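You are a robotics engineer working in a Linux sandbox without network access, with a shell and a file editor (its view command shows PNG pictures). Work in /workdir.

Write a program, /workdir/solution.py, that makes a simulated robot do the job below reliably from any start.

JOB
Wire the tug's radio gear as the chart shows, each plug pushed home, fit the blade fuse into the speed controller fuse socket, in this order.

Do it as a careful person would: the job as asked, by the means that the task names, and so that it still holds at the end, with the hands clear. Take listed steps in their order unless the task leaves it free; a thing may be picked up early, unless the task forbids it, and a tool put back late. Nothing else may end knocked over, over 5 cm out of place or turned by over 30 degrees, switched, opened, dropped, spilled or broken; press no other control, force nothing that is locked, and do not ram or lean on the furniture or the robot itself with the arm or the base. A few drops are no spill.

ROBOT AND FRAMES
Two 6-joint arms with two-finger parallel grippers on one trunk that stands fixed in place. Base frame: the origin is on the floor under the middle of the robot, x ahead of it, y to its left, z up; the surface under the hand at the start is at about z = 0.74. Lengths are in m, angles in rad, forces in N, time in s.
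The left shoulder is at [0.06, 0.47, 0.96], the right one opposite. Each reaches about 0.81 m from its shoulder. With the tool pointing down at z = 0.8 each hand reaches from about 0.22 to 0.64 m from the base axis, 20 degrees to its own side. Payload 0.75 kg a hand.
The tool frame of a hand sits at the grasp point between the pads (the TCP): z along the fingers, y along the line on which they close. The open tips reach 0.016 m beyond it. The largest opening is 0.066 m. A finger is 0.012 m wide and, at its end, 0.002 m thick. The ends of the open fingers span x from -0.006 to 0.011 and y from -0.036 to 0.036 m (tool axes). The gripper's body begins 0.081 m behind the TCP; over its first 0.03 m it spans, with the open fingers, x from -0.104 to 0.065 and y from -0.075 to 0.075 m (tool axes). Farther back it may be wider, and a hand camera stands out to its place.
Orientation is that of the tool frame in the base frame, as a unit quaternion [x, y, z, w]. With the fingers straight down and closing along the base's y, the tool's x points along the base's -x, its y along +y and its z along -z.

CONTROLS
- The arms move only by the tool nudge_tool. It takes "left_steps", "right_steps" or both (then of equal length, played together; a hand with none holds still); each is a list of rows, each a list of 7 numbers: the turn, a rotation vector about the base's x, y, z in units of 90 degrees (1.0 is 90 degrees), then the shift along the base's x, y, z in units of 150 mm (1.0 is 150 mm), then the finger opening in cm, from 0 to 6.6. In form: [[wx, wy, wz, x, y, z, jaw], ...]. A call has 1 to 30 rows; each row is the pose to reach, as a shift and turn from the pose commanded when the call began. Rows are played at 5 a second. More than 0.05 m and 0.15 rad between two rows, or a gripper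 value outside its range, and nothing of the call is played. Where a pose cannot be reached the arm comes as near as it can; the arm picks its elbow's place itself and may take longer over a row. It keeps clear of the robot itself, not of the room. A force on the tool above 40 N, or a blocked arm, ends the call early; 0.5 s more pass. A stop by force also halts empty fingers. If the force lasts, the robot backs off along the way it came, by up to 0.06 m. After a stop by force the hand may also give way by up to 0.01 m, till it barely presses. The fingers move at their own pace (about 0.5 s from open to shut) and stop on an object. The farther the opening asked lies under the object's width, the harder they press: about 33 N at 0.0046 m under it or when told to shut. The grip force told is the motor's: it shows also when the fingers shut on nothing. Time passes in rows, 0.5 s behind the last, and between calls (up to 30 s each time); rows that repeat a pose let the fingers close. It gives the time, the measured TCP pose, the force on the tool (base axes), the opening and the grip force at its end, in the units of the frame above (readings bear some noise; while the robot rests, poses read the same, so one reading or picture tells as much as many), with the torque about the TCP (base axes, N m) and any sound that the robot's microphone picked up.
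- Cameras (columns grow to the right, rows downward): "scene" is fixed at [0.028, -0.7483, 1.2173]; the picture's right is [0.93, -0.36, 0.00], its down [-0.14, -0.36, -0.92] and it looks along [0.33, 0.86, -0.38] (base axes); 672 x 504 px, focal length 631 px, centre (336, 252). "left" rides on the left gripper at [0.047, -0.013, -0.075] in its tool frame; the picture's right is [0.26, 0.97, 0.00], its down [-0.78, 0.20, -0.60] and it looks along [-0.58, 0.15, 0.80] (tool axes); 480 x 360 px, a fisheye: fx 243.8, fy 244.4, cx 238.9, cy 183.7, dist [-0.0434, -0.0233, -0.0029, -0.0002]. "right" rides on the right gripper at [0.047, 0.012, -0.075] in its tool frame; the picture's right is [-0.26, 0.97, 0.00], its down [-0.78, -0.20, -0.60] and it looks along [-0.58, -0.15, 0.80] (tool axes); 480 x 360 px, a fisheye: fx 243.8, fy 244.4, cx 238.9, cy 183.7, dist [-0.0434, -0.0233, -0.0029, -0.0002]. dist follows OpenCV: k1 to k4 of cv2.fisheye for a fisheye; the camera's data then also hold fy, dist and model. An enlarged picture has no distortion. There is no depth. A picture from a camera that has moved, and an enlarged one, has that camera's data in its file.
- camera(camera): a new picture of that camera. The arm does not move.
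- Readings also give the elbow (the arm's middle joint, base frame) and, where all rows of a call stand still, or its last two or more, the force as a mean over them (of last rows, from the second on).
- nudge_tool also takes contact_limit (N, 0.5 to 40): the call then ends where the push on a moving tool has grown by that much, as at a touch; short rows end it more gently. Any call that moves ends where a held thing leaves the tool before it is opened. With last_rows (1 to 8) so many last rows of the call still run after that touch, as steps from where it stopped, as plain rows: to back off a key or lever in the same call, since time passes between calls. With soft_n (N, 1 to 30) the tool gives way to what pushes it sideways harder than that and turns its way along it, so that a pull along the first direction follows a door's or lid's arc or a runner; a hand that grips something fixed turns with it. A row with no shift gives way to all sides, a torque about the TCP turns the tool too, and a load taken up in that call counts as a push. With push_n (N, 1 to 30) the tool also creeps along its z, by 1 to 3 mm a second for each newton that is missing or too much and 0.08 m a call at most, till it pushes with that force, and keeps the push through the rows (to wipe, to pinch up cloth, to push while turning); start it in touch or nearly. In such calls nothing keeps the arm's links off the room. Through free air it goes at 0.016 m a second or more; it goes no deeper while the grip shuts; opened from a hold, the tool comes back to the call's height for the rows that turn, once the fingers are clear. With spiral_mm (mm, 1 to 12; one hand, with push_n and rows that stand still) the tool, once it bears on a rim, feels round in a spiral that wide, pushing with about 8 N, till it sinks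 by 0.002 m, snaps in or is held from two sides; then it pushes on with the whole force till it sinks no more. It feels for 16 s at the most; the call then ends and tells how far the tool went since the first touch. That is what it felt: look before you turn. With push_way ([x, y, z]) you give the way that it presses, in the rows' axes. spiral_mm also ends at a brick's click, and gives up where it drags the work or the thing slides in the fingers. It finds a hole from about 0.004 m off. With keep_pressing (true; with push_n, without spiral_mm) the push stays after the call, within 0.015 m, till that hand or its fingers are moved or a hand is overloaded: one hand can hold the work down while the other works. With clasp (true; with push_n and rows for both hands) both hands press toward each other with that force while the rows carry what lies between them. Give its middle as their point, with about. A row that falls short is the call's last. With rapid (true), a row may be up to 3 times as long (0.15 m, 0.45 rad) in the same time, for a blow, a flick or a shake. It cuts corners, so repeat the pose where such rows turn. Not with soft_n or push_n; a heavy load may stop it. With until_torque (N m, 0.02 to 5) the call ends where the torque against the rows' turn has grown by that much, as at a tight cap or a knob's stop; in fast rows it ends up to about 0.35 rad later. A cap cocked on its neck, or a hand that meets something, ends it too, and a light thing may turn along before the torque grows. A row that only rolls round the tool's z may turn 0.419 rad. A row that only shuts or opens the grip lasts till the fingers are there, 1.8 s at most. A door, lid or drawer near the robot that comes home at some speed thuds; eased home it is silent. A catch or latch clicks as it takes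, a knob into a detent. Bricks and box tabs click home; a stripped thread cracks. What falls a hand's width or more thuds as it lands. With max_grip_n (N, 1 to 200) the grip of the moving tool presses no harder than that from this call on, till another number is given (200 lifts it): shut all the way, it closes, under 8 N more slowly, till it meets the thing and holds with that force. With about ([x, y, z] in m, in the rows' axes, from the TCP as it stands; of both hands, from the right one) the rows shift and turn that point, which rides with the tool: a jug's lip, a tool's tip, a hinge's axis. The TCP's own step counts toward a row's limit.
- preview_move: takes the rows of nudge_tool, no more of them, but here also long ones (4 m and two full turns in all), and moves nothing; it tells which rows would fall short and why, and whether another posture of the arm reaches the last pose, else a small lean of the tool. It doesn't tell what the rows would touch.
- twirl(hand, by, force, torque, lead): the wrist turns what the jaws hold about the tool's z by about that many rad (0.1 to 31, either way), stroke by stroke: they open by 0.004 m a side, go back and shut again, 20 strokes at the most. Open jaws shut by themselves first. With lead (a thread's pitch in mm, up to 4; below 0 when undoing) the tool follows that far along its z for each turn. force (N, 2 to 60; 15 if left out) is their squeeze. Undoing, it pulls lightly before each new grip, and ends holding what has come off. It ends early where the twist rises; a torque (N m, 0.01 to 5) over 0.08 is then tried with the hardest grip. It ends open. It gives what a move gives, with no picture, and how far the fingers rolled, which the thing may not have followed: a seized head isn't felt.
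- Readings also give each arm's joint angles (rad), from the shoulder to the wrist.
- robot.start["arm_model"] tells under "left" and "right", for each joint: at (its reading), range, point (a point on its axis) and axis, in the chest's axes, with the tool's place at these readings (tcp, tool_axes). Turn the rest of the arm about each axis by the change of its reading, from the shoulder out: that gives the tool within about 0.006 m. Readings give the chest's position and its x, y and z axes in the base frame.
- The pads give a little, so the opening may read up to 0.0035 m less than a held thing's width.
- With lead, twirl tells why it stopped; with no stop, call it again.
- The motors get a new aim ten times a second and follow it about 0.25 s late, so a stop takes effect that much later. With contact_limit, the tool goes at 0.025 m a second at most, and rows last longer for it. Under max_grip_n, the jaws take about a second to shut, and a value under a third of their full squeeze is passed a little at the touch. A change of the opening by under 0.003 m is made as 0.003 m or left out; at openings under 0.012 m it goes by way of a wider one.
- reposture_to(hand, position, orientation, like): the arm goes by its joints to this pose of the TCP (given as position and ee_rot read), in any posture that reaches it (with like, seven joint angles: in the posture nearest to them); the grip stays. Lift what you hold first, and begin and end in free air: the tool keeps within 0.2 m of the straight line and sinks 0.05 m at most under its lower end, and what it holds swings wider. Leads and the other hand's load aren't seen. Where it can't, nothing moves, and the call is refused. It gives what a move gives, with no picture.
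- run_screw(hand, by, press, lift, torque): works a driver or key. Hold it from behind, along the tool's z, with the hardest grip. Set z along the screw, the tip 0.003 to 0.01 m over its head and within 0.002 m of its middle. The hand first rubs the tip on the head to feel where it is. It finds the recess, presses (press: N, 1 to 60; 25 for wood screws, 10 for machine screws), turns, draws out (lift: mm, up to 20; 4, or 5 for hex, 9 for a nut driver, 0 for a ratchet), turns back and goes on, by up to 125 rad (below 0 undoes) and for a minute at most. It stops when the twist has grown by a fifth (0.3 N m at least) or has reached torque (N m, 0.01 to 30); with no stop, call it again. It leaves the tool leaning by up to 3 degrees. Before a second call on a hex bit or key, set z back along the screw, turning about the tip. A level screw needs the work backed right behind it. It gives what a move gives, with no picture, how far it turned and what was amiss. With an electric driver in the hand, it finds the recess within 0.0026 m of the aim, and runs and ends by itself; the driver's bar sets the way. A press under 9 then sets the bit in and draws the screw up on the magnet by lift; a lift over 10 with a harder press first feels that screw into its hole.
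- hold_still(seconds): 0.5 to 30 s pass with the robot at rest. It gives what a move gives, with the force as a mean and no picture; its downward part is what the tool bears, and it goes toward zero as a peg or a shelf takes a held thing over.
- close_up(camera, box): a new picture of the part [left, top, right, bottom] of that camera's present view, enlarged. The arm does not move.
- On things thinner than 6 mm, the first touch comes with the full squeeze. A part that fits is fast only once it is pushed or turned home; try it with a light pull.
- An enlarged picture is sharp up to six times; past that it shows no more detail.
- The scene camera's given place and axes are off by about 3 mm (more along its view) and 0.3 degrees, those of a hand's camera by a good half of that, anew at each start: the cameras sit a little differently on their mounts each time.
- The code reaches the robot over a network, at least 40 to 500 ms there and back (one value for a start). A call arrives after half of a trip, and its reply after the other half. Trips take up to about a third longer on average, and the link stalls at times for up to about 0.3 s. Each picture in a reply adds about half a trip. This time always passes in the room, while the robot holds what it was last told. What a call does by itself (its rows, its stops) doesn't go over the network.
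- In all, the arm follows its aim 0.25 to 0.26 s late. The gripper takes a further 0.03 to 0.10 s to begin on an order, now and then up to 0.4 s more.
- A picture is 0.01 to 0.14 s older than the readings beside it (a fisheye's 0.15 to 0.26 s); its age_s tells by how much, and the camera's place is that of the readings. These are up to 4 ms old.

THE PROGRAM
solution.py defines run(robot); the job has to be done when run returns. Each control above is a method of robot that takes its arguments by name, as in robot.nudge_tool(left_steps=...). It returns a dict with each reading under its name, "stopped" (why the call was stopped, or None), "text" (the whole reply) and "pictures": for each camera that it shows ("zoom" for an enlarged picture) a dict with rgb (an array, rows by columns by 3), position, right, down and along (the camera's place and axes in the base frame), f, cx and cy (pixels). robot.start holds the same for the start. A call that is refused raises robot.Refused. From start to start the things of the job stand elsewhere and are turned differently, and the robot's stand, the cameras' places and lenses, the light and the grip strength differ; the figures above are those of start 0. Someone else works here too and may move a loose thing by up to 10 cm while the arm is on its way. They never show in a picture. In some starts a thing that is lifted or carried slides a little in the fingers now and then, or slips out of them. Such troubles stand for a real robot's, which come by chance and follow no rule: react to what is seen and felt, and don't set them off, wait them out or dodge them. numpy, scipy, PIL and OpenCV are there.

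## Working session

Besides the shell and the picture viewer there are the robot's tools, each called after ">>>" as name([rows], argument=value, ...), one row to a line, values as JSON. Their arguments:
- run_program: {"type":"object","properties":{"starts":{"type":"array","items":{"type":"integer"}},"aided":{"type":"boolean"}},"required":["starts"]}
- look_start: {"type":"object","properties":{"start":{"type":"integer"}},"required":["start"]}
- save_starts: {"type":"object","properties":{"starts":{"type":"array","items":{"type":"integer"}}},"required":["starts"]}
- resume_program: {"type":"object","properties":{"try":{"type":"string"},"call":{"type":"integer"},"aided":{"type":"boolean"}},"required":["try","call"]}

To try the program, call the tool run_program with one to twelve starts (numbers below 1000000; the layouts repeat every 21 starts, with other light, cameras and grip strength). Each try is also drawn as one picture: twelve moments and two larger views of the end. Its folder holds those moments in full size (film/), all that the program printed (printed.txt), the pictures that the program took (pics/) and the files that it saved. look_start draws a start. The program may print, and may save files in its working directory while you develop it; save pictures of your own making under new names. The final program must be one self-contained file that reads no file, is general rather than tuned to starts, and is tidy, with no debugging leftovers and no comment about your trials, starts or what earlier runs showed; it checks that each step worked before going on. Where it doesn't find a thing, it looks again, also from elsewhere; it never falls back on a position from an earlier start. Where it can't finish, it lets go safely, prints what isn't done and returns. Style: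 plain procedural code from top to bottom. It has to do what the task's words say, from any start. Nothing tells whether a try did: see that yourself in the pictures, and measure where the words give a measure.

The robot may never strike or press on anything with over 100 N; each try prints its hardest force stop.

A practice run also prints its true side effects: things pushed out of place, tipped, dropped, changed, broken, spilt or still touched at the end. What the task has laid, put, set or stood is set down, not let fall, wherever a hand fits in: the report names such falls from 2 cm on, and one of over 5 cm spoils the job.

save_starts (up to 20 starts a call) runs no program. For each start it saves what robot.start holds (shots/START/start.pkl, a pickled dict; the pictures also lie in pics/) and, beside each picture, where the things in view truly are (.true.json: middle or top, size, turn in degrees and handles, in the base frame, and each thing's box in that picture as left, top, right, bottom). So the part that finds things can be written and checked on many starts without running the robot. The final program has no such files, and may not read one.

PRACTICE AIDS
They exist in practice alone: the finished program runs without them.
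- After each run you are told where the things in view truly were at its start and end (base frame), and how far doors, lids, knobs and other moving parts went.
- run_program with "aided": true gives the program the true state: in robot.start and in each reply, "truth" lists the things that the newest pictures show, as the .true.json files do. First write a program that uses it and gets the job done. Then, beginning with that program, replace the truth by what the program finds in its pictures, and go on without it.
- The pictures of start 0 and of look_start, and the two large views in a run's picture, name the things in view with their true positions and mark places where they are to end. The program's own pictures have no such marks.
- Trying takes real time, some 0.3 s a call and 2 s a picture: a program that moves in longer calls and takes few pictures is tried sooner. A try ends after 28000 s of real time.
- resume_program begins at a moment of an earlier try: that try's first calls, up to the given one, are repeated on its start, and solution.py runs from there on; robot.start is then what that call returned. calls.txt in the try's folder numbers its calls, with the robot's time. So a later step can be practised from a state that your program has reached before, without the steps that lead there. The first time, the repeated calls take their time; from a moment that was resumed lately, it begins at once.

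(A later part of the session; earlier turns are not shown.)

```bash
cd /workdir; cat src/f_work.py
```

```text
# ---------------------------------------------------------------- the survey

# Shifts of the perch (ahead, outward, up) for looking again from elsewhere.
GLANCES = [(0, 0, 0), (0.08, 0.07, -0.07), (-0.02, -0.03, -0.1), (0.04, 0.16, -0.05)]


def go_to_perch(arm, glance=0):
    """Go high over the arm's half of the table, to look on and be out of the other's way."""
    if arm.get("glance") == glance:
        return
    side, here = -arm["side"], true_tool(arm)
    position = place(arm["frame"], [0.28, side * 0.17, TABLE + 0.42])
    position[1] = side * max(side * position[1], 0.13)
    position += np.multiply(GLANCES[glance], [1, side, 1])
    sight = np.array([-0.13, side * 0.18, 0]) - position - [-0.05, 0, 0.07]
    axes = hand_axes(0, np.arctan2(sight[0], -sight[2]) - 8 * DEG, np.arctan2(sight[1], -sight[2]))
    arm["jaw"] = OPEN
    move_through(arm, [shifted(here, max(0.12 - here[2, 3], 0) * Z), pose(axes, position)], 0.045)
    arm["glance"] = glance


def calibrate_posture(arm, axes, y):
    """Calibrate an arm against the gear with its hand turned the way it will push."""
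    arm["glance"] = None
    for x, z in ((-0.115, 0.25), (-0.14, 0.23), (-0.09, 0.27)):
        move_through(arm, [pose(axes, [x, y, z] - axes @ arm["mount"][:3, 3])], 0.04)
        view = photograph(arm, np.array([0, y, 0.05]), 0.15)
        camera = sight_board(view, (2 * DEG, 0.003))
        note("calib", arm["hand"], camera is not None)
        if camera is not None:
            calibrate_arm(arm, view, camera)
            note("   ", turn_vector(arm["twist"]) / DEG, arm["frame"][:3, 3])
            return


def set_up(arms):
    """Calibrate both arms against the gear."""
    for arm in arms:
        move_through(arm, [pose(hand_axes(0, -10 * DEG), [0.30, -0.17 * arm["side"], TABLE + 0.28])], 0.045)
    for arm in arms:
        side = -arm["side"]
        calibrate_hand(arm)
        for y, pitch in ((0.17, 32), (0.1, 38), (0.25, 28), (0.1, 24)):
            move_through(arm, [pose(hand_axes(0, pitch * DEG), [0.30, y * side, TABLE + 0.28])], 0.045)
            if find_gear(arm):
                break
        else:
            raise RuntimeError("the radio gear was not found")
        calibrate_posture(arm, hand_axes(0, 14 * DEG, -side * 6 * DEG), 0.14 * side)
        go_to_perch(arm)


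def look_over(arms, seated, glance):
    """A view of the table from each arm's perch, corrected by the marks on the gear."""
    views = []
    for arm in arms:
        go_to_perch(arm, glance)
    for arm in arms:
        view = photograph(arm, np.array([-0.12, -0.18 * arm["side"], 0]), 0.235)
        camera = sight_board(view, (1.5 * DEG, 0.003))
        view["arm"], view["fix"] = arm, np.eye(4) if camera is None else camera @ inverse(view["pose"])
        view["pose"] = view["fix"] @ view["pose"]
        views.append(mask_view(view, seated))
    return views


def look_closer(views, spot, size):
    """An enlarged picture of a spot from the nearer perch."""
    view = views[0] if spot[1] > 0 else views[1]
    close = photograph(view["arm"], place(inverse(view["fix"]), spot), size)
    close["pose"] = view["fix"] @ close["pose"]
    return close


def inspect_socket(views, kind, socket):
    """The part that sticks in a socket, with how far it stands out, or None."""
    home = home_pose(socket)
    view = look_closer(views, home[:3, 3], 0.045)
    found, seen = fit_outline(view, outline_of(kind), short_of(home, 0.003), [1e-4, 0.02, 0.03, 0.008, 0.002, 0.0003],
                              {3: (0.008, 17), 4: (0.003, 7)})
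    out = -place(inverse(home), found[:3, 3])[0]
    note("inspect", socket, round(out / MM, 1), round(seen, 2))
    return {"kind": kind, "pose": found, "view": view, "socket": socket, "out": out} if seen > 0.45 else None


def loose_parts(views, kinds, seated):
    """The parts on the table. A fuse is looked at closely for the way its blades point."""
    parts = take_stock(views, kinds)
    closer = [mask_view(look_closer(views, part["pose"][:3, 3], 0.04), seated) for part in parts if part["kind"] == "orange"]
    fuses = sorted(take_stock(closer, ["orange"]), key=lambda part: -part["seen"] - 5 * blade_contrast(part["view"], part["pose"]))
    note("fuses", [(np.round(p["pose"][:3, 3] / MM).tolist(), round(p["seen"], 2), round(float(blade_contrast(p["view"], p["pose"])), 3)) for p in fuses])
    return [part for part in parts if part["kind"] in LEADS] + fuses[:1]


def pinned_leads(views, kinds, seated):
    """The leads that something lies across."""
    places = []
    for view in views if len(kinds) > 1 else []:
        places += [spot for spot in meeting_places(view, kinds) if -view["arm"]["side"] * spot[1] > -0.02
                   and abs(spot[1]) < 0.33 and spot[0] < 0 and all(np.linalg.norm(spot - other) > 0.025 for other in places)]
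    return set().union(*(covered_leads(mask_view(look_closer(views, spot, 0.05), seated), kinds) for spot in places))


# ---------------------------------------------------------------- handling

def short_of(home, distance):
    return home @ pose(position=-distance * X)


def raised(tool, height):
    return shifted(tool, max(height - tool[2, 3], 0) * Z)


def holding(arm, kind):
    return -0.004 < arm["opening"] - 2 * half_sizes(kind)[1] < 0.001 and arm["jaw"] == 0


def look_again(arm, part, seated, size, reach):
    """The part as the hand's camera sees it now, or None if it is no longer there."""
    view = photograph(arm, part["pose"][:3, 3], size)
    if "socket" not in part:
        mask_view(view, seated)
    rocking = 0.06 if part["kind"] == "orange" else 1e-4
    found, seen = fit_outline(view, outline_of(part["kind"]), part["pose"], [rocking, 0.06, 0.3, 0.01, 0.01, 0.003],
                              {2: (0.16, 5), 3: (reach, 13), 4: (reach, 13)})
    change = inverse(part["pose"]) @ found
    note("again", change[:3, 3] / MM, turn_vector(change) / DEG, found[2, 3], seen)
    return {**part, "pose": found, "view": view} if seen > 0.6 else None


def pick_up(move, seated, choices):
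    """Take a part with the best grip that a close look allows; True if it is in the fingers."""
    arm, part = move["arm"], move["part"]
    arm["glance"] = None
    hover = hovering(part["pose"] @ move["taking"], HOVER)
    if not move_through(arm, [shifted(hover, 0.04 * Z), hover], 0.04):
        return False
    part = look_again(arm, part, seated, 0.05, 0.014)
    if part is None:
        return False
    moves = relay_moves(arm, part, seated, choices) if "landing" in move else direct_moves(arm, part, seated)
    moves = [other for other in moves if other.get("socket") == move.get("socket")]
    if not moves:
        return False
    move.update(min(moves, key=lambda other: other["cost"] + move["whim"] * np.random.rand()))
    note("grip", move["cost"], "pitch", move["pitch"], "inset", (place(move["grip"], FINGERTIP)[0] + half_sizes(part["kind"])[0]) / MM, "open", move["opening"], "lean", turn_vector(move["taking"] @ inverse(move["grip"]))[0] / DEG)
    arm["jaw"] = move["opening"]
    move_through(arm, [hovering(part["pose"] @ move["taking"], height) for height in (HOVER, 0.021)], 0.02)
    part = look_again(arm, part, seated, 0.03, 0.005)
    if part is None:
        return False
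    tool = part["pose"] @ move["taking"]
    settle_at(arm, hovering(tool, 0.021), 0.002)
    move_through(arm, [hovering(tool, 0 if "socket" in part else -0.0015)], 0.007, touching=True)
    note("down", (inverse(tool) @ true_tool(arm))[:3, 3] / MM)
    set_jaw(arm, 0)
    note("shut", arm["opening"])
    if not holding(arm, part["kind"]):
        let_go(arm, part["kind"])
        return False
    away = -0.035 * part["pose"][:3, 0] if "socket" in part else 0.07 * Z
    move_through(arm, [shifted(true_tool(arm), away)], 0.02)
    return holding(arm, part["kind"])


def let_go(arm, kind):
    set_jaw(arm, max(2 * half_sizes(kind)[1], arm["opening"]) + 0.007)
    move_through(arm, [hovering(true_tool(arm), 0.035)], 0.012)


def set_down(arm, kind, tool):
    """Carry what is held to the table and let go of it there."""
    height = 0.1 if kind == "orange" else 0.07
    move_through(arm, [raised(true_tool(arm), height), raised(tool, height), shifted(tool, 0.025 * Z)])
    if holding(arm, kind):
        move_through(arm, [shifted(tool, -0.003 * Z)], 0.007, touching=True)
        let_go(arm, kind)


def measure_grip(arm, kind, grip):
    """The grip as a picture shows it, or None if the part is not seen in the fingers."""
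    view = photograph(arm, place(true_tool(arm) @ inverse(grip), 0.002 * X * (1 if kind == "orange" else -1)), 0.026)
    tool = view["pose"] @ inverse(view["mount"])
    prior = tool @ inverse(grip)
    rocking = 0.02 if kind == "orange" else 1e-4
    part, seen = fit_outline(view, outline_of(kind), prior, [rocking, 0.3, 0.02, 0.004, 0.001, 0.002],
                             {1: (0.5, 17), 3: (0.008, 9), 5: (0.004, 5)})
    note("  held", turn_vector(inverse(prior) @ part) / DEG, (inverse(prior) @ part)[:3, 3] / MM, seen)
    return inverse(part) @ tool if seen > 0.4 else None


def sight_socket(arm, socket, reach):
    """Shift the arm's calibration so that the socket is where a picture shows it; the shift, or None."""
    if socket == "fuse":
        view = photograph(arm, FUSE_SOCKET, 0.025 + reach)
        label, seen = fit_outline(view, label_outline, pose(position=FUSE_SOCKET), [1e-4] * 3 + [0.004, 0.004, reach / 3],
                                  {3: (reach, 17), 4: (reach, 17)})
        shift = label[:3, 3] - FUSE_SOCKET
    else:
        view = photograph(arm, np.array([0, SOCKETS[socket], SOCKET_Z]), 0.011 + reach)
        shift, seen = fit_ring(view, socket, reach / MM)
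    note("  socket", shift / MM, seen)
    if seen < 0.45:
        return None
    arm["frame"] = shifted(arm["frame"], -shift)
    return shift


def line_up(arm, kind, socket, home, grip):
    """Bring the pin or the blades just before the socket, by sight; the grip as last seen, or None."""
    prong = BLADES if kind == "orange" else LEADS[kind]["pin"]
    aside = home[:3, :3] @ Y * np.sign(arm["mount"][1, 3]) * (0 if kind == "orange" else 0.005)
    for gap, tries in ((0.022, 2), (0.007, 3)):
        for _ in range(tries):
            goal = shifted(short_of(home, prong + gap), aside * (gap > 0.01))
            if not settle_at(arm, goal @ grip, gap / 8) or not holding(arm, kind):
                return None
            grip = measure_grip(arm, kind, grip)
            if grip is None:
                return None
            shift = sight_socket(arm, socket, 0.45 * gap)
            probe(arm, None, kind, grip)
            if shift is not None and np.linalg.norm((true_tool(arm) @ inverse(grip) - goal)[:3, 3]) < 0.35 * gap:
                break
        if shift is None:
            return None
    return grip if settle_at(arm, short_of(home, prong + 0.003) @ grip, 0.0008) else None


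def jacobian(arm, joints):
    return np.array([tool_for(arm, joints + 1e-5 * step)[:3, 3] - tool_for(arm, joints)[:3, 3] for step in np.eye(6)]).T / 1e-5


def push_home(arm, home, grip, prong):
    """Push a part in, a millimetre or a newton at a time; True if it snaps home.

    A part that sticks under the full push is cocked in its socket: its rear end is swayed to free it.
    """
    move_through(arm, [short_of(home, prong - 0.002) @ grip], 0.004, touching=True)
    way = arm["frame"][:3, :3].T @ home[:3, 0]
    sways = list(np.interp(np.arange(18), [0, 3, 4, 5, 9, 13, 17], [-0.7, -2.8, -1, 1, 3, 0, -3]) * MM)
    force, sway, snapped = 0, 0, False
    out = -place(inverse(home) @ true_tool(arm), inverse(grip)[:3, 3])[0]
    for _ in range(50):
        joints = joints_for(arm, read_tool(arm, home @ pose(position=[MM - out, 0, sway]) @ grip), 0)
        if joints is None:
            break
        lead = np.clip((joints - arm["joints"]) / 0.0008, -1, 1) * arm["band"]
        reply = play(arm, [joints + lead + jacobian(arm, joints).T @ way * force / STIFFNESS] * 2)
        before, out = out, -place(inverse(home) @ true_tool(arm), inverse(grip)[:3, 3])[0]
        note("  push", force, round(sway / MM, 1), np.round(place(inverse(home) @ true_tool(arm), inverse(grip)[:3, 3]) / MM, 1), np.round(reply[arm["hand"] + "_ft_force"]))
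        snapped = "snap" in reply["text"]
        missed = force >= 6 and out > prong - 0.002
        if snapped or missed or reply["stopped"] or out < -0.003 or not sways:
            break
        if before - out > 0.0015:
            force = max(force - 0.5, 0)
        elif before - out < 0.0005 and force < 16:
            force += 1.25
        elif before - out < 0.0005:
            sway = sways.pop(0)
    snapped |= "snap" in play(arm, [arm["joints"]] * 2)["text"]
    arm["lead"] = np.zeros(6)
    return snapped


def fit_part(move, seated):
    """Carry a part to its socket and push it home; True if it snapped in and was let go."""
    arm, kind, socket, grip = move["arm"], move["part"]["kind"], move["socket"], move["grip"]
    prong, blocks = BLADES if kind == "orange" else LEADS[kind]["pin"], obstacles(seated)
    home = home_pose(socket, best_roll(arm, kind, socket, grip, blocks)[1])
    if kind == "orange":
        stops = [(-0.12, 0, 0.07), (-0.02, 0, 0.05), (0, 0, 0.04)]
    else:
        stops = [(-0.16, 0, 0.04)] * (len(open_sockets(kind, seated)) == 2) + [(-0.07, 0, 0.03), (-0.05, 0, 0)]
    if "socket" not in move["part"]:
        lifted = raised(true_tool(arm), 0.13 if kind == "orange" else 0)
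        move_through(arm, [lifted] + [shifted(home, stop) @ grip for stop in stops])
    for attempt in range(3):
        grip = line_up(arm, kind, socket, home, grip) if holding(arm, kind) else None
        if grip is None:
            return False
        move["grip"] = grip
        note("ENTER", kind, socket, "roll", turn_vector(home)[0] / DEG, "pitch", np.arcsin(grip[0, 2]) / DEG)
        snapped = push_home(arm, home @ pose(position=(kind != "orange") * (-0.0015, -0.0005, -0.0025)[attempt] * Z), grip, prong)
        note("RESULT", kind, socket, snapped)
        probe(arm, photograph(arm, home[:3, 3], 0.03), kind, grip)
        if snapped:
            let_go(arm, kind)
            return True
        move_through(arm, [short_of(home, prong + 0.02) @ grip], 0.008, touching=True)
    return False


# ---------------------------------------------------------------- the job

def choose_move(arms, views, parts, seated, setbacks):
    """The best thing to do next, or None: (move, landings of its part)."""
    room = free_room(views)
    wiring = [kind for kind in LEADS if open_sockets(kind, seated)]
    begun = [kind for kind in wiring if len(open_sockets(kind, seated)) == 1]
    pinned = set() if begun else pinned_leads(views, wiring + ["orange"] * bool(wiring), seated)
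    note("SURVEY", pinned, [(p["kind"], np.round(p["pose"][:2, 3] / MM).tolist(), round(np.arctan2(p["pose"][1, 0], p["pose"][0, 0]) / DEG)) for p in parts])
    options = []
    for part in parts:
        kind, (x, y) = part["kind"], part["pose"][:2, 3]
        parking = kind == "orange" and bool(wiring)
        if not open_sockets(kind, seated) or parking and (x > -0.02 or abs(y) > 0.36 or setbacks[kind] > 2):
            continue
        cost = -8 * parking - 6 * (kind in begun) - 8 * ("socket" in part) + 3 * (kind in pinned) - 6 * x + 1.5 * setbacks[kind]
        choices = landings(arms, part, seated, room)
        moves = [] if parking else [move for arm in arms for move in direct_moves(arm, part, seated)]
        if "socket" not in part and min((move["cost"] for move in moves), default=np.inf) > 4:
            moves += [{**move, "cost": move["cost"] + 2} for arm in arms for move in relay_moves(arm, part, seated, choices)]
        options += [(cost + move["cost"] + setbacks[kind] * np.random.rand(), move, choices) for move in moves]
    return min(options, key=lambda option: option[0], default=(0, None, None))[1:]


def carry_out(move, choices, seated):
    """Pick a part up and fit it or move it; True if that went as planned."""
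    arm, kind = move["arm"], move["part"]["kind"]
    note("MOVE", arm["hand"], kind, move["part"]["pose"][:2, 3], move.get("socket") or move["landing"][:2, 3], move["cost"])
    if kind == "orange" and "socket" in move:
        calibrate_posture(arm, (home_pose("fuse") @ move["grip"])[:3, :3], FUSE_SOCKET[1] - 0.05 * arm["side"])
    if not pick_up(move, seated, choices):
        return False
    if "landing" in move:
        set_down(arm, kind, move["landing"] @ move["grip"])
        return True
    if fit_part(move, seated):
        return True
    if holding(arm, kind):
        retreat = shifted(true_tool(arm), [-0.1, 0, 0.04] if kind == "orange" else [-0.04, 0, 0])
        move_through(arm, [raised(true_tool(arm), retreat[2, 3]), retreat])
        landing = best_landing(arm, choices, move["grip"], obstacles(seated))[1]
        set_down(arm, kind, shifted(retreat, (0.012 - retreat[2, 3]) * Z) if landing is None else landing @ move["grip"])
    return False


def do_job(arms, seated):
    """Look, choose a move and make it, until every part is seen home in its socket."""
    setbacks = dict.fromkeys(CHART, 0)
    doubtful, glance = {}, 0
    for _ in range(ROUNDS):
        views = look_over(arms, seated, glance % len(GLANCES))
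        stuck = []
        for socket, (kind, snapped) in list(doubtful.items()):
            part = inspect_socket(views, kind, socket)
            if part is not None and part["out"] < (0.003 if snapped else 0.0015):
                seated[socket] = kind
            elif snapped and part is None and glance < 2:
                continue
            else:
                seated.pop(socket, None)
                if part is not None:
                    stuck.append(part)
                    continue
            del doubtful[socket]
        if len(seated) == 9 and not doubtful:
            return
        kinds = [kind for kind in CHART if open_sockets(kind, seated)]
        parts = stuck + loose_parts([mask_view(view, seated) for view in views], kinds, seated)
        move, choices = (None, None) if len(stuck) < len(doubtful) else choose_move(arms, views, parts, seated, setbacks)
        if move is None:
            glance += 1
            if glance > 2 * len(GLANCES):
                return
            continue
        kind = move["part"]["kind"]
        move["whim"], glance = min(setbacks[kind], 1.5), 0
        done = carry_out(move, choices, seated)
        setbacks[kind] += 0.3 * ("landing" in move) if done else 1
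        if "socket" in move:
            doubtful[move["socket"]] = kind, done
            if done and len(seated) >= 7:
                doubtful.update({socket: (other, True) for socket, other in seated.items()})


def main(robot):
    arms, seated = [make_arm(robot, hand) for hand in HANDS], {}
    set_up(arms)
    do_job(arms, seated)
    for arm in arms:
        go_to_perch(arm)
    note("SEATED", len(seated), seated)
    print("seated", len(seated))
```

```bash
cd /workdir; cat src/a_base.py src/b_board.py src/b_outline.py src/b_parts.py
```

```text
import itertools

import cv2
import numpy as np
from PIL import Image, ImageDraw, ImageFont
from scipy.optimize import least_squares
from scipy.spatial.transform import Rotation

MM = 0.001
DEG = np.pi / 180
HANDS = ("left", "right")
X, Y, Z = np.eye(3)


# ---------------------------------------------------------------- geometry

def unit(v):
    v = np.asarray(v, float)
    return v / np.linalg.norm(v, axis=-1, keepdims=True)


def turn(vector):
    return Rotation.from_rotvec(np.array(vector, float)).as_matrix()


def turn_vector(matrix):
    return Rotation.from_matrix(matrix[:3, :3]).as_rotvec()


def pose(rotation=np.eye(3), position=(0, 0, 0)):
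    result = np.eye(4)
    result[:3, :3], result[:3, 3] = rotation, position
    return result


def inverse(frame):
    return pose(frame[:3, :3].T, -frame[:3, :3].T @ frame[:3, 3])


def place(frame, points):
    return np.asarray(points, float) @ frame[:3, :3].T + frame[:3, 3]


def shifted(frame, shift):
    return pose(frame[:3, :3], frame[:3, 3] + shift)


def varied(frame, change):
    """The frame turned about its own origin by change[:3] and shifted by change[3:]."""
    return pose(turn(change[:3]) @ frame[:3, :3], frame[:3, 3] + change[3:6])


def wrap(angle):
    return (angle + np.pi) % (2 * np.pi) - np.pi


# ---------------------------------------------------------------- cameras

def camera_pose(view):
    axes = np.array([view["right"], view["down"], view["along"]], float).T
    return pose(Rotation.from_matrix(axes).as_matrix(), view["position"])


def fisheye_radius(view, angle):
    return angle * np.polyval(list(view["dist"])[::-1] + [1], angle ** 2)


def pixels(view, points):
    """Where points given in the camera's frame show in the picture."""
    x, y, z = np.moveaxis(np.asarray(points, float), -1, 0)
    if view.get("model") == "fisheye":
        radius = np.hypot(x, y) + 1e-12
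        scale = fisheye_radius(view, np.minimum(np.arctan2(radius, z), 1.35)) / radius
    else:
        scale = 1 / np.maximum(z, 1e-4)
    return np.stack([view["f"] * scale * x + view["cx"],
                     view.get("fy", view["f"]) * scale * y + view["cy"]], -1)


def rays(view, spots):
    """Unit sight lines, in the camera's frame, through pixels."""
    spots = np.asarray(spots, float)
    x = (spots[..., 0] - view["cx"]) / view["f"]
    y = (spots[..., 1] - view["cy"]) / view.get("fy", view["f"])
    if view.get("model") != "fisheye":
        return unit(np.stack([x, y, np.ones_like(x)], -1))
    radius = np.hypot(x, y) + 1e-12
    angles = np.linspace(0, 1.35, 400)
    angle = np.interp(radius, fisheye_radius(view, angles), angles)
    return np.stack([np.sin(angle) * x / radius, np.sin(angle) * y / radius, np.cos(angle)], -1)


def in_picture(view, spots, margin=2):
    height, width = view["rgb"].shape[:2]
    inside = ((spots[..., 0] >= margin) & (spots[..., 0] < width - margin)
              & (spots[..., 1] >= margin) & (spots[..., 1] < height - margin))
    if view.get("model") == "fisheye":
        inside &= np.hypot(spots[..., 0] - view["cx"], spots[..., 1] - view["cy"]) < 0.95 * view["f"]
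    return inside


def sample(image, spots):
    spots = np.asarray(spots, np.float32)
    return cv2.remap(image, spots[..., 0], spots[..., 1], cv2.INTER_LINEAR, borderMode=cv2.BORDER_REPLICATE)


def meet_plane(origin, directions, point, normal):
    return origin + directions * (np.dot(point - origin, normal) / (directions @ normal))[..., None]


def peak_offset(before, top, after):
    bend = before - 2 * top + after
    return np.where(bend < -1e-9, np.clip(0.5 * (before - after) / np.minimum(bend, -1e-9), -0.5, 0.5), 0)


# ---------------------------------------------------------------- the gear
# Board frame: the origin is on the table under the middle of the units' front
# faces, x points into the faces, y to the left, z up.

SOCKET_Z, TOP_Z = 0.042, 0.070
SOCKETS = {"motor IN": 0.245, "battery OUT": 0.180, "BATT": 0.113, "MOTOR": 0.068, "SIGNAL": 0.023,
           "CH1": -0.058, "CH2": -0.103, "CH3": -0.148, "servo IN": -0.235}
CHART = {"red": ("battery OUT", "BATT"), "yellow": ("motor IN", "MOTOR"),
         "blue": ("SIGNAL", "CH2"), "green": ("CH1", "servo IN"), "orange": ("fuse",)}
FUSE_SOCKET = np.array([0.040, 0.035, TOP_Z])
# The board, the five units, the heat sink and the aerial, each as two opposite corners.
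BLOCKS = np.array([[[-5, -270, 0], [85, 270, 14]], [[0, 220, 0], [50, 270, 70]], [[0, 152, 0], [75, 208, 70]],
                   [[0, 0, 0], [60, 135, 70]], [[0, -170, 0], [50, -35, 70]], [[0, -260, 0], [45, -210, 70]],
                   [[22, 75, 0], [60, 125, 79]], [[34, -161, 0], [42, -153, 121]]]) * MM

# Lettering in mm: text, y of its middle, width, height.
FRONT_WORDS = [("IN", 245, 13.6, 10.9), ("OUT", 179.7, 32, 10.8), ("BATT", 111.9, 38.3, 10.7),
               ("MOTOR", 68.4, 37.6, 7.6), ("SIGNAL", 23, 38.2, 7.5), ("CH1", -57, 27, 11),
               ("CH2", -103, 29.1, 10.9), ("CH3", -147.9, 29.2, 10.9), ("IN", -235, 13.6, 10.9)]
TOP_WORDS = [("MOTOR", 245.5, 38.1, 7.6), ("7.2 V", 180.1, 32.9, 10), ("SPEED", 106.8, 36.4, 7.7),
             ("CONTROLLER", 49, 73.9, 7.7), ("RECEIVER", -103.2, 69.1, 10), ("SERVO", -234.9, 39.4, 8.3)]
FINE = 0.125


def canvas(width, height):
    """Coordinates in mm, to the right and downward, of a finely drawn patch."""
    axes = [(np.arange(n) - (n - 1) / 2) * FINE for n in (8 * int(round(s / FINE / 8)) for s in (width, height))]
    return np.meshgrid(*axes)


def lettering(text, u, v, width, height):
    sheet = Image.new("L", (1000, 200))
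    ImageDraw.Draw(sheet).text((20, 20), text, fill=255, font=ImageFont.load_default(size=100), stroke_width=3)
    ink = np.pad(np.asarray(sheet.crop(sheet.getbbox()), np.float32) / 255, 1)
    rows, columns = ink.shape
    return sample(ink, np.stack([u / width * (columns - 2) + (columns - 1) / 2,
                                 v / height * (rows - 2) + (rows - 1) / 2], -1))


def board_marks():
    """The white marks on the gear: name, middle, the way down in the patch, the patch."""
    marks = []
    for name, y in SOCKETS.items():
        radius = np.hypot(*canvas(19, 19))
        marks.append((name, (0, y, SOCKET_Z), -Z, (radius < 7.2) & (radius > (3.5 if y > 0.05 else 2.5))))
    for words, x, z, down in ((FRONT_WORDS, 0, 0.060, -Z), (TOP_WORDS, 0.009, TOP_Z, -X)):
        for text, y, width, height in words:
            patch = lettering(text, *canvas(width + 2, height + 4), width, height)
            marks.append(("word " + text, (x, y * MM, z), down, patch))
    u, v = canvas(45, 27)
    v = v - 1
    label = (abs(u) < 20.1) & (v < 9.4) & ~((abs(abs(u) - 8) < 4.7) & (abs(v) < 1.25))
    marks.append(("fuse label", FUSE_SOCKET + MM * X, -X, label * (1 - lettering("FUSE", u, v + 11.5, 23, 6))))
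    return [(name, np.array(middle), down, patch.astype(np.float32)) for name, middle, down, patch in marks]


MARKS = board_marks()


def match_mark(view, white, camera, mark, reach, step):
    """The best matches of a mark within reach of its expected place: (score, sight line)."""
    _, middle, down, patch = mark
    to_camera = inverse(camera)
    sight = middle - camera[:3, 3]
    facing = np.dot(unit(sight), np.cross(-Y, down))
    if facing < 0.2 or not in_picture(view, pixels(view, place(to_camera, middle)), 0):
        return []
    pixel = np.linalg.norm(sight) / view["f"] / step
    patch = cv2.resize(patch, None, fx=FINE * MM / step, fy=FINE * MM / step, interpolation=cv2.INTER_AREA)
    patch = cv2.GaussianBlur(patch, (0, 0), sigmaX=max(0.5, 0.6 * pixel), sigmaY=max(0.5, 0.6 * pixel / facing))
    extra = np.ceil(np.array([reach / max(facing, 0.5), reach]) / step).astype(int) + 1
    v, u = [(np.arange(n) - (n - 1) / 2) * step for n in patch.shape + 2 * extra]
    grid = middle + u[None, :, None] * -Y + v[:, None, None] * down
    seen = sample(white, pixels(view, place(to_camera, grid)))
    scores = cv2.matchTemplate(seen, patch, cv2.TM_CCOEFF_NORMED)
    tops = (scores == cv2.dilate(scores, np.ones((5, 5)))) & (scores > 0.62)
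    found = []
    for row, column in np.argwhere(tops[1:-1, 1:-1]) + 1:
        dv = row - extra[0] + peak_offset(*scores[row - 1:row + 2, column])
        du = column - extra[1] + peak_offset(*scores[row, column - 1:column + 2])
        found.append((scores[row, column], unit(place(to_camera, middle + step * (du * -Y + dv * down)))))
    return sorted(found, key=lambda match: -match[0])[:3]


def whiteness(view, camera, step):
    blur = 0.4 * step * view["f"] / max(np.hypot(camera[0, 3], camera[2, 3] - SOCKET_Z), 0.05)
    return cv2.GaussianBlur(view["rgb"].min(2).astype(np.float32), (0, 0), max(blur, 0.3))


def fit_camera(prior, doubt, points, sights, errors, start=None):
    """The camera pose that sees the points along the sight lines, held near a prior pose."""
    def misfit(change):
        seen = unit(place(inverse(varied(prior, change)), points))
        return np.r_[((seen - sights) / errors[:, None]).ravel(), 0.5 * change / np.repeat(doubt, 3)]

    first = np.zeros(6) if start is None else np.r_[turn_vector(start @ inverse(prior)), start[:3, 3] - prior[:3, 3]]
    fit = least_squares(misfit, first, loss="soft_l1", x_scale=np.repeat([0.01, 0.002], 3))
    return varied(prior, fit.x), np.linalg.norm(fit.fun[:-6].reshape(-1, 3), axis=1)


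def search_board(view, prior, doubt):
    """A rough camera pose in the board frame, from the marks that agree with each other."""
    white = whiteness(view, prior, MM)
    index, scores, sights = [], [], []
    for i, mark in enumerate(MARKS):
        reach = min(0.06, 2 * (doubt[0] * np.linalg.norm(mark[1] - prior[:3, 3]) + doubt[1]))
        for score, sight in match_mark(view, white, prior, mark, reach, MM):
            index.append(i), scores.append(score), sights.append(sight)
    if len(set(index)) < 3:
        return None
    index, scores, sights = np.array(index), np.array(scores), np.array(sights)
    points = np.array([MARKS[i][1] for i in index])
    ranges = np.linalg.norm(points - prior[:3, 3], axis=1)
    expected = unit(place(inverse(prior), points))
    best, chosen = 0, []
    for a, b in itertools.combinations(np.argsort(-scores)[:25], 2):
        if index[a] == index[b]:
            continue
        swing = Rotation.align_vectors(sights[[a, b]], expected[[a, b]])[0]
        misses = np.linalg.norm(swing.apply(expected) - sights, axis=1) * ranges
        votes = (scores - 0.5) * np.exp(-(misses / 0.005) ** 2)
        agreeing = [max(np.flatnonzero(index == i), key=votes.__getitem__) for i in set(index[misses < 0.007])]
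        if votes[agreeing].sum() > best:
            best, chosen = votes[agreeing].sum(), agreeing
    if len(chosen) < 3:
        return None
    return fit_camera(prior, doubt, points[chosen], sights[chosen], MM / ranges[chosen])[0]


def refine_board(view, prior, doubt, start, reach=0.005):
    """The camera pose in the board frame, and the number of marks that fit it."""
    camera = start
    white = whiteness(view, start, 0.5 * MM)
    for radius in (reach, 0.002):
        found = [(mark, match) for mark in MARKS for match in match_mark(view, white, camera, mark, radius, 0.5 * MM)[:1]
                 if match[0] > 0.72]
        if not found:
            return start, 0
        points = np.array([mark[1] for mark, _ in found])
        sights = np.array([match[1] for _, match in found])
        errors = np.array([(0.15 / view["f"] + 0.1 * MM / np.linalg.norm(mark[1] - camera[:3, 3]))
                           * (1 + 12 * max(0, 0.9 - match[0])) for mark, match in found])
        camera, misses = fit_camera(prior, doubt, points, sights, errors, camera)
    return camera, np.count_nonzero(misses < 4)


# ---------------------------------------------------------------- colours and outlines

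# Hue and its spread in degrees, and the least saturation.
HUES = {"red": (1, 9, 0.25), "orange": (29, 7, 0.48), "yellow": (51, 6, 0.3), "green": (127, 8, 0.2),
        "blue": (221, 10, 0.22)}


def ramp(value, low, high):
    return np.clip((value - low) / (high - low), 0, 1)


def feature(view, kind):
    """An image that is about 1 higher inside a part of this kind than around it."""
    if kind not in view:
        image = view["image"]
        top, bottom = image.max(2), image.min(2)
        if kind == "dark":
            view[kind] = -2 * np.log(top + 10)
        elif kind == "white":
            view[kind] = 2 * np.log(bottom + 10)
        else:
            hue, spread, pale = HUES[kind]
            off = abs((cv2.cvtColor(image, cv2.COLOR_RGB2HSV)[..., 0] - hue + 180) % 360 - 180)
            view[kind] = ramp((top - bottom) / (top + 8), pale, pale + 0.18) * ramp(off, 1.7 * spread, spread)
    return view[kind]


def line_marks(kind, first, last, outward, count):
    """Outline marks of a straight edge: kind, point, direction along it, a direction out of the part."""
    first, last = np.array(first, float), np.array(last, float)
    return [(kind, first + share * (last - first), unit(last - first), outward)
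            for share in (np.arange(count) + 0.5) / count]


def stack_marks(marks):
    return [np.array(column) for column in zip(*marks)]


def project_marks(view, frames, marks):
    """Pixels of outline marks, and their outward normals, for one pose in the camera's frame or many."""
    _, points, along, outward = marks
    spots, ahead, out = [pixels(view, p @ np.swapaxes(frames[..., :3, :3], -1, -2) + frames[..., None, :3, 3])
                         for p in (points, points + 1e-4 * along, points + 1e-4 * outward)]
    normals = unit((ahead - spots)[..., ::-1] * [1, -1] + 1e-12)
    return spots, normals * np.sign(((out - spots) * normals).sum(-1, keepdims=True))


def shown(view, spots):
    """1 for the pixels that are in the picture and not masked, else 0."""
    return sample(view["open"], spots.reshape(-1, spots.shape[-2], 2)).reshape(spots.shape[:-1]) * in_picture(view, spots)


def contrast(view, kinds, spots, normals, width):
    """How much the picture looks like the part just inside each spot, and unlike it just outside."""
    result = np.zeros(spots.shape[:-1])
    for kind in set(kinds):
        mine, image = kinds == kind, feature(view, kind)
        step = width * normals[:, mine]
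        result[:, mine] = sample(image, spots[:, mine] - step) - sample(image, spots[:, mine] + step)
    return np.clip(result, -0.3, 1) * shown(view, spots)


def edges_near(view, kinds, spots, normals, reach):
    """The offset of the best edge along each normal, in pixels, and a weight for it."""
    steps = np.arange(-reach - 2, reach + 3.0)
    strip = spots + steps[:, None, None] * normals
    colours = sample(view["image"], strip)
    slope = np.linalg.norm(colours[2:] - colours[:-2], axis=2) / np.sqrt(20 + colours[1:-1].max(2))
    fits = contrast(view, kinds, strip[2:-2], np.broadcast_to(normals, strip[2:-2].shape), 3.5)
    tops = (slope[1:-1] >= slope[:-2]) & (slope[1:-1] >= slope[2:])
    strength = tops * np.minimum(slope[1:-1], 2.5) / 2.5 * np.maximum(fits, 0)
    best = np.argmax((strength + 0.01 * slope[1:-1] * (strength > 0)) * np.exp(-(steps[2:-2, None] / reach) ** 2), 0)
    each = np.arange(len(spots))
    offsets = steps[best + 2] + peak_offset(slope[best, each], slope[best + 1, each], slope[best + 2, each])
    return offsets, strength[best, each]


def changed(frame, changes):
    """The frame turned by changes[:3] and shifted by changes[3:], both in its own axes."""
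    changes = np.asarray(changes, float)
    steps = np.zeros(changes.shape[:-1] + (4, 4))
    steps[..., :3, :3], steps[..., :3, 3], steps[..., 3, 3] = turn(changes[..., :3]), changes[..., 3:], 1
    return frame @ steps


def fit_outline(view, outline, prior, doubt, search=None):
    """The pose of a part whose outline best fits the picture, and the share of the outline that was seen.

    The doubt of the prior pose and the search, a (span, count) for some of the six freedoms, are in the part's axes.
    """
    prior, doubt = inverse(view["pose"]) @ prior, np.array(doubt, float)
    scale = view["f"] / np.linalg.norm(prior[:3, 3])
    change = np.zeros(6)
    if search:
        spans = [np.linspace(-search[k][0], search[k][0], search[k][1]) if k in search else [0] for k in range(6)]
        tried = np.array(list(itertools.product(*spans)))
        marks = [column[::2] for column in stack_marks(outline(inverse(prior)[:3, 3]))]
        spots, normals = project_marks(view, changed(prior, tried), marks)
        scores = sum(contrast(view, marks[0], spots, normals, width * scale).mean(1) for width in (0.8 * MM, 1.8 * MM))
        change = tried[np.argmax(scores)]
    for reach in (2.0, 1.5, 1.0, 0.7, 0.5, 0.5):
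        reach = int(max(3, reach * MM * scale))
        marks = stack_marks(outline(inverse(changed(prior, change))[:3, 3]))
        spots, normals = project_marks(view, changed(prior, change + 1e-5 * np.eye(7, 6, -1)), marks)
        slopes = ((spots[1:] - spots[0]) * normals[0]).sum(2).T / 1e-5
        offsets, strength = edges_near(view, marks[0], spots[0], normals[0], reach)
        step, noise = np.zeros(6), 0.5 + 0.35 * MM * scale
        for softness in (3, 2, 1, 1):
            weights = strength / (1 + ((offsets - slopes @ step) / (softness * 0.2 * reach)) ** 2) / noise ** 2
            step = np.linalg.solve(slopes.T @ (weights[:, None] * slopes) + np.diag(doubt ** -2),
                                   slopes.T @ (weights * offsets) - change / doubt ** 2)
        change = change + step
    seen = (strength > 0.15) & (abs(offsets - slopes @ step) < 1 + 0.2 * MM * scale)
    return view["pose"] @ changed(prior, change), seen.sum() / max(shown(view, spots[0]).sum(), 0.5 * len(seen))


# ---------------------------------------------------------------- the parts
# The frame of a plug or of the fuse is in the middle of its body, with x toward
# the pin or the blades.

LEADS = {"red": {"radius": 0.0075, "pin": 0.010, "length": 0.22},
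         "yellow": {"radius": 0.0075, "pin": 0.010, "length": 0.32},
         "blue": {"radius": 0.0065, "pin": 0.014, "length": 0.25},
         "green": {"radius": 0.0065, "pin": 0.014, "length": 0.31}}
HALF_BODY, SLEEVE = 0.014, 0.010
FUSE, BLADES = np.array([0.0105, 0.0145, 0.0045]), 0.012
FINGERTIP = np.array([0.0081, 0, 0.0165])


def arc_marks(kind, x, radius, angles, outward):
    """Outline marks on a circle about the x axis; outward is a share along the axis and one away from it."""
    rims = [np.array([0, np.cos(angle), np.sin(angle)]) for angle in angles]
    return [(kind, x * X + radius * rim, np.cross(X, rim), outward[0] * X + outward[1] * rim) for rim in rims]


def plug_outline(colour, eye):
    radius, off_axis, chamfer = 0.993 * LEADS[colour]["radius"], np.hypot(eye[1], eye[2]), 0.0006
    facing, side = np.arctan2(eye[2], eye[1]), np.arccos(min(radius / off_axis, 1))
    marks = []
    for angle in (facing - side, facing + side):
        rim = np.array([0, np.cos(angle), np.sin(angle)])
        marks += line_marks(colour, radius * rim - 0.013 * X, radius * rim + 0.013 * X, rim, 14)
        marks += line_marks("dark", 0.00355 * rim - 0.017 * X, 0.00277 * rim - 0.024 * X, rim, 6)
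    near = facing + side * np.linspace(-0.8, 0.8, 16)
    far = facing + np.pi + np.outer([-1, 1], np.linspace(0.75, 1.3, 5)).ravel()
    for end in (-1, 1):
        endwise = abs(eye[0] - end * HALF_BODY) > 0.7 * off_axis
        circle = end * (HALF_BODY - chamfer * endwise), radius - chamfer * (not endwise)
        if end * eye[0] < HALF_BODY:
            marks += arc_marks(colour, *circle, near, (end, 0))
        else:
            marks += arc_marks(colour, *circle, far, (0, 1))
    if eye[0] < -2 * HALF_BODY:
        marks += arc_marks(colour, -HALF_BODY, 0.00388, near[1::2], (0, -1))
        marks += arc_marks(colour, -HALF_BODY - SLEEVE, 0.0018, near[3:-3:2], (1, 0))
    return marks


def fit_ring(view, socket, reach):
    """How far the printed ring of a socket shows from its place, and the share of its edges that was seen."""
    middle = np.array([0, SOCKETS[socket], SOCKET_Z])
    hole = 0.00325 if SOCKETS[socket] > 0.05 else 0.00225
    radii = np.array([hole, hole + 0.00075, 0.0069, 0.0075])
    rims = np.array([[0, np.cos(angle), np.sin(angle)] for angle in np.linspace(0, 2 * np.pi, 36, endpoint=False)])
    white = view["image"].min(2)
    shift = np.zeros(3)
    for across, count, depth, width in ((reach, 25, 0, 0.9), (1.0, 9, 3, 0.3), (0.4, 9, 4, 0.13), (0.12, 9, 1.2, 0.12)):
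        spans = [np.linspace(-across, across, count)] * 2 + [np.linspace(-depth, depth, 9 if depth else 1)]
        tried = shift + MM * np.array(list(itertools.product(*spans))) @ [Y, Z, unit(middle - view["pose"][:3, 3])]
        circles = (radii + np.outer([1, -1], [1, 1, -1, -1]) * width * MM)[..., None, None] * rims
        spots = pixels(view, place(inverse(view["pose"]), middle + tried[:, None] + circles.reshape(-1, 3)))
        light, dark = np.moveaxis(sample(white, spots).reshape(len(tried), 2, -1), 1, 0)
        steps = (light - dark) / (light + dark + 20)
        best = np.argmax((np.sign(steps) * np.sqrt(np.minimum(abs(steps), 0.3))).mean(1))
        shift = tried[best]
    return shift, np.mean(steps[best] > 0.03)


def label_outline(eye):
    """The white label with the two slots for the fuse."""
    marks = line_marks("white", [-0.0095, -0.02, 0], [-0.0095, 0.02, 0], -X, 16)
    for side in (-1, 1):
        marks += line_marks("white", [-0.0095, side * 0.02, 0], [0.01, side * 0.02, 0], side * Y, 6)
        for way in (-1, 1):
            middle = side * 0.008 * Y
            edge, end = middle + way * 0.00125 * X, middle + way * 0.0047 * Y
            marks += line_marks("dark", edge - 0.004 * Y, edge + 0.004 * Y, way * X, 6)
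            marks += line_marks("dark", end - 0.001 * X, end + 0.001 * X, way * Y, 4)
    return marks


def fuse_outline(eye):
    """The edges between those faces of the fuse's body that show and those that do not."""
    marks = []
    for along, a, b in ((0, 1, 2), (1, 0, 2), (2, 0, 1)):
        for sign_a, sign_b in itertools.product((-1, 1), repeat=2):
            if (sign_a * eye[a] > FUSE[a]) != (sign_b * eye[b] > FUSE[b]):
                outward = sign_a * np.eye(3)[a] + sign_b * np.eye(3)[b]
                middle, half = outward * (FUSE - 0.0002), np.eye(3)[along] * (FUSE - 0.001)
                marks += line_marks("orange", middle - half, middle + half, outward, int(FUSE[along] / 0.0007))
    return marks


def outline_of(kind):
    return fuse_outline if kind == "orange" else lambda eye: plug_outline(kind, eye)


def half_sizes(kind):
    return FUSE if kind == "orange" else np.array([HALF_BODY, LEADS[kind]["radius"], LEADS[kind]["radius"]])


def finger_outline(opening):
    marks = []
    for side in (-1, 1):
        rear = FINGERTIP + side * (opening / 2 - 0.0001) * Y
        outer, front = rear + side * 0.0021 * Y, rear + [-0.0096, -side * 0.0001, -0.0002]
        for corner, rise, outward in ((outer, [0.2, side * 0.442, -1], side * Y), (front, [-0.365, side * 0.103, -1], -X)):
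            marks += line_marks("dark", corner + 0.001 * np.array(rise), corner + 0.016 * np.array(rise), outward, 14)
        marks += line_marks("dark", 0.9 * rear + 0.1 * front, 0.1 * rear + 0.9 * front, Z, 10)
    return marks


def finger_corners(opening, heights):
    """Corners of the two fingers' sections at heights above the tips, in the tool frame."""
    return np.array([[[x, side * y, FINGERTIP[2] - h] for h in heights
                      for x in (FINGERTIP[0] + 0.2 * h, -0.0015 - 0.365 * h)
                      for y in (opening / 2, opening / 2 + 0.0021 + 0.442 * h)] for side in (-1, 1)])


def box_corners(box):
    return np.array(list(itertools.product(*np.transpose(box))))


def seated_block(colour, socket):
    radius = LEADS[colour]["radius"]
    return np.array([[-2 * HALF_BODY - SLEEVE, -radius, -radius], [0, radius, radius]]) + [0, SOCKETS[socket], SOCKET_Z]
```

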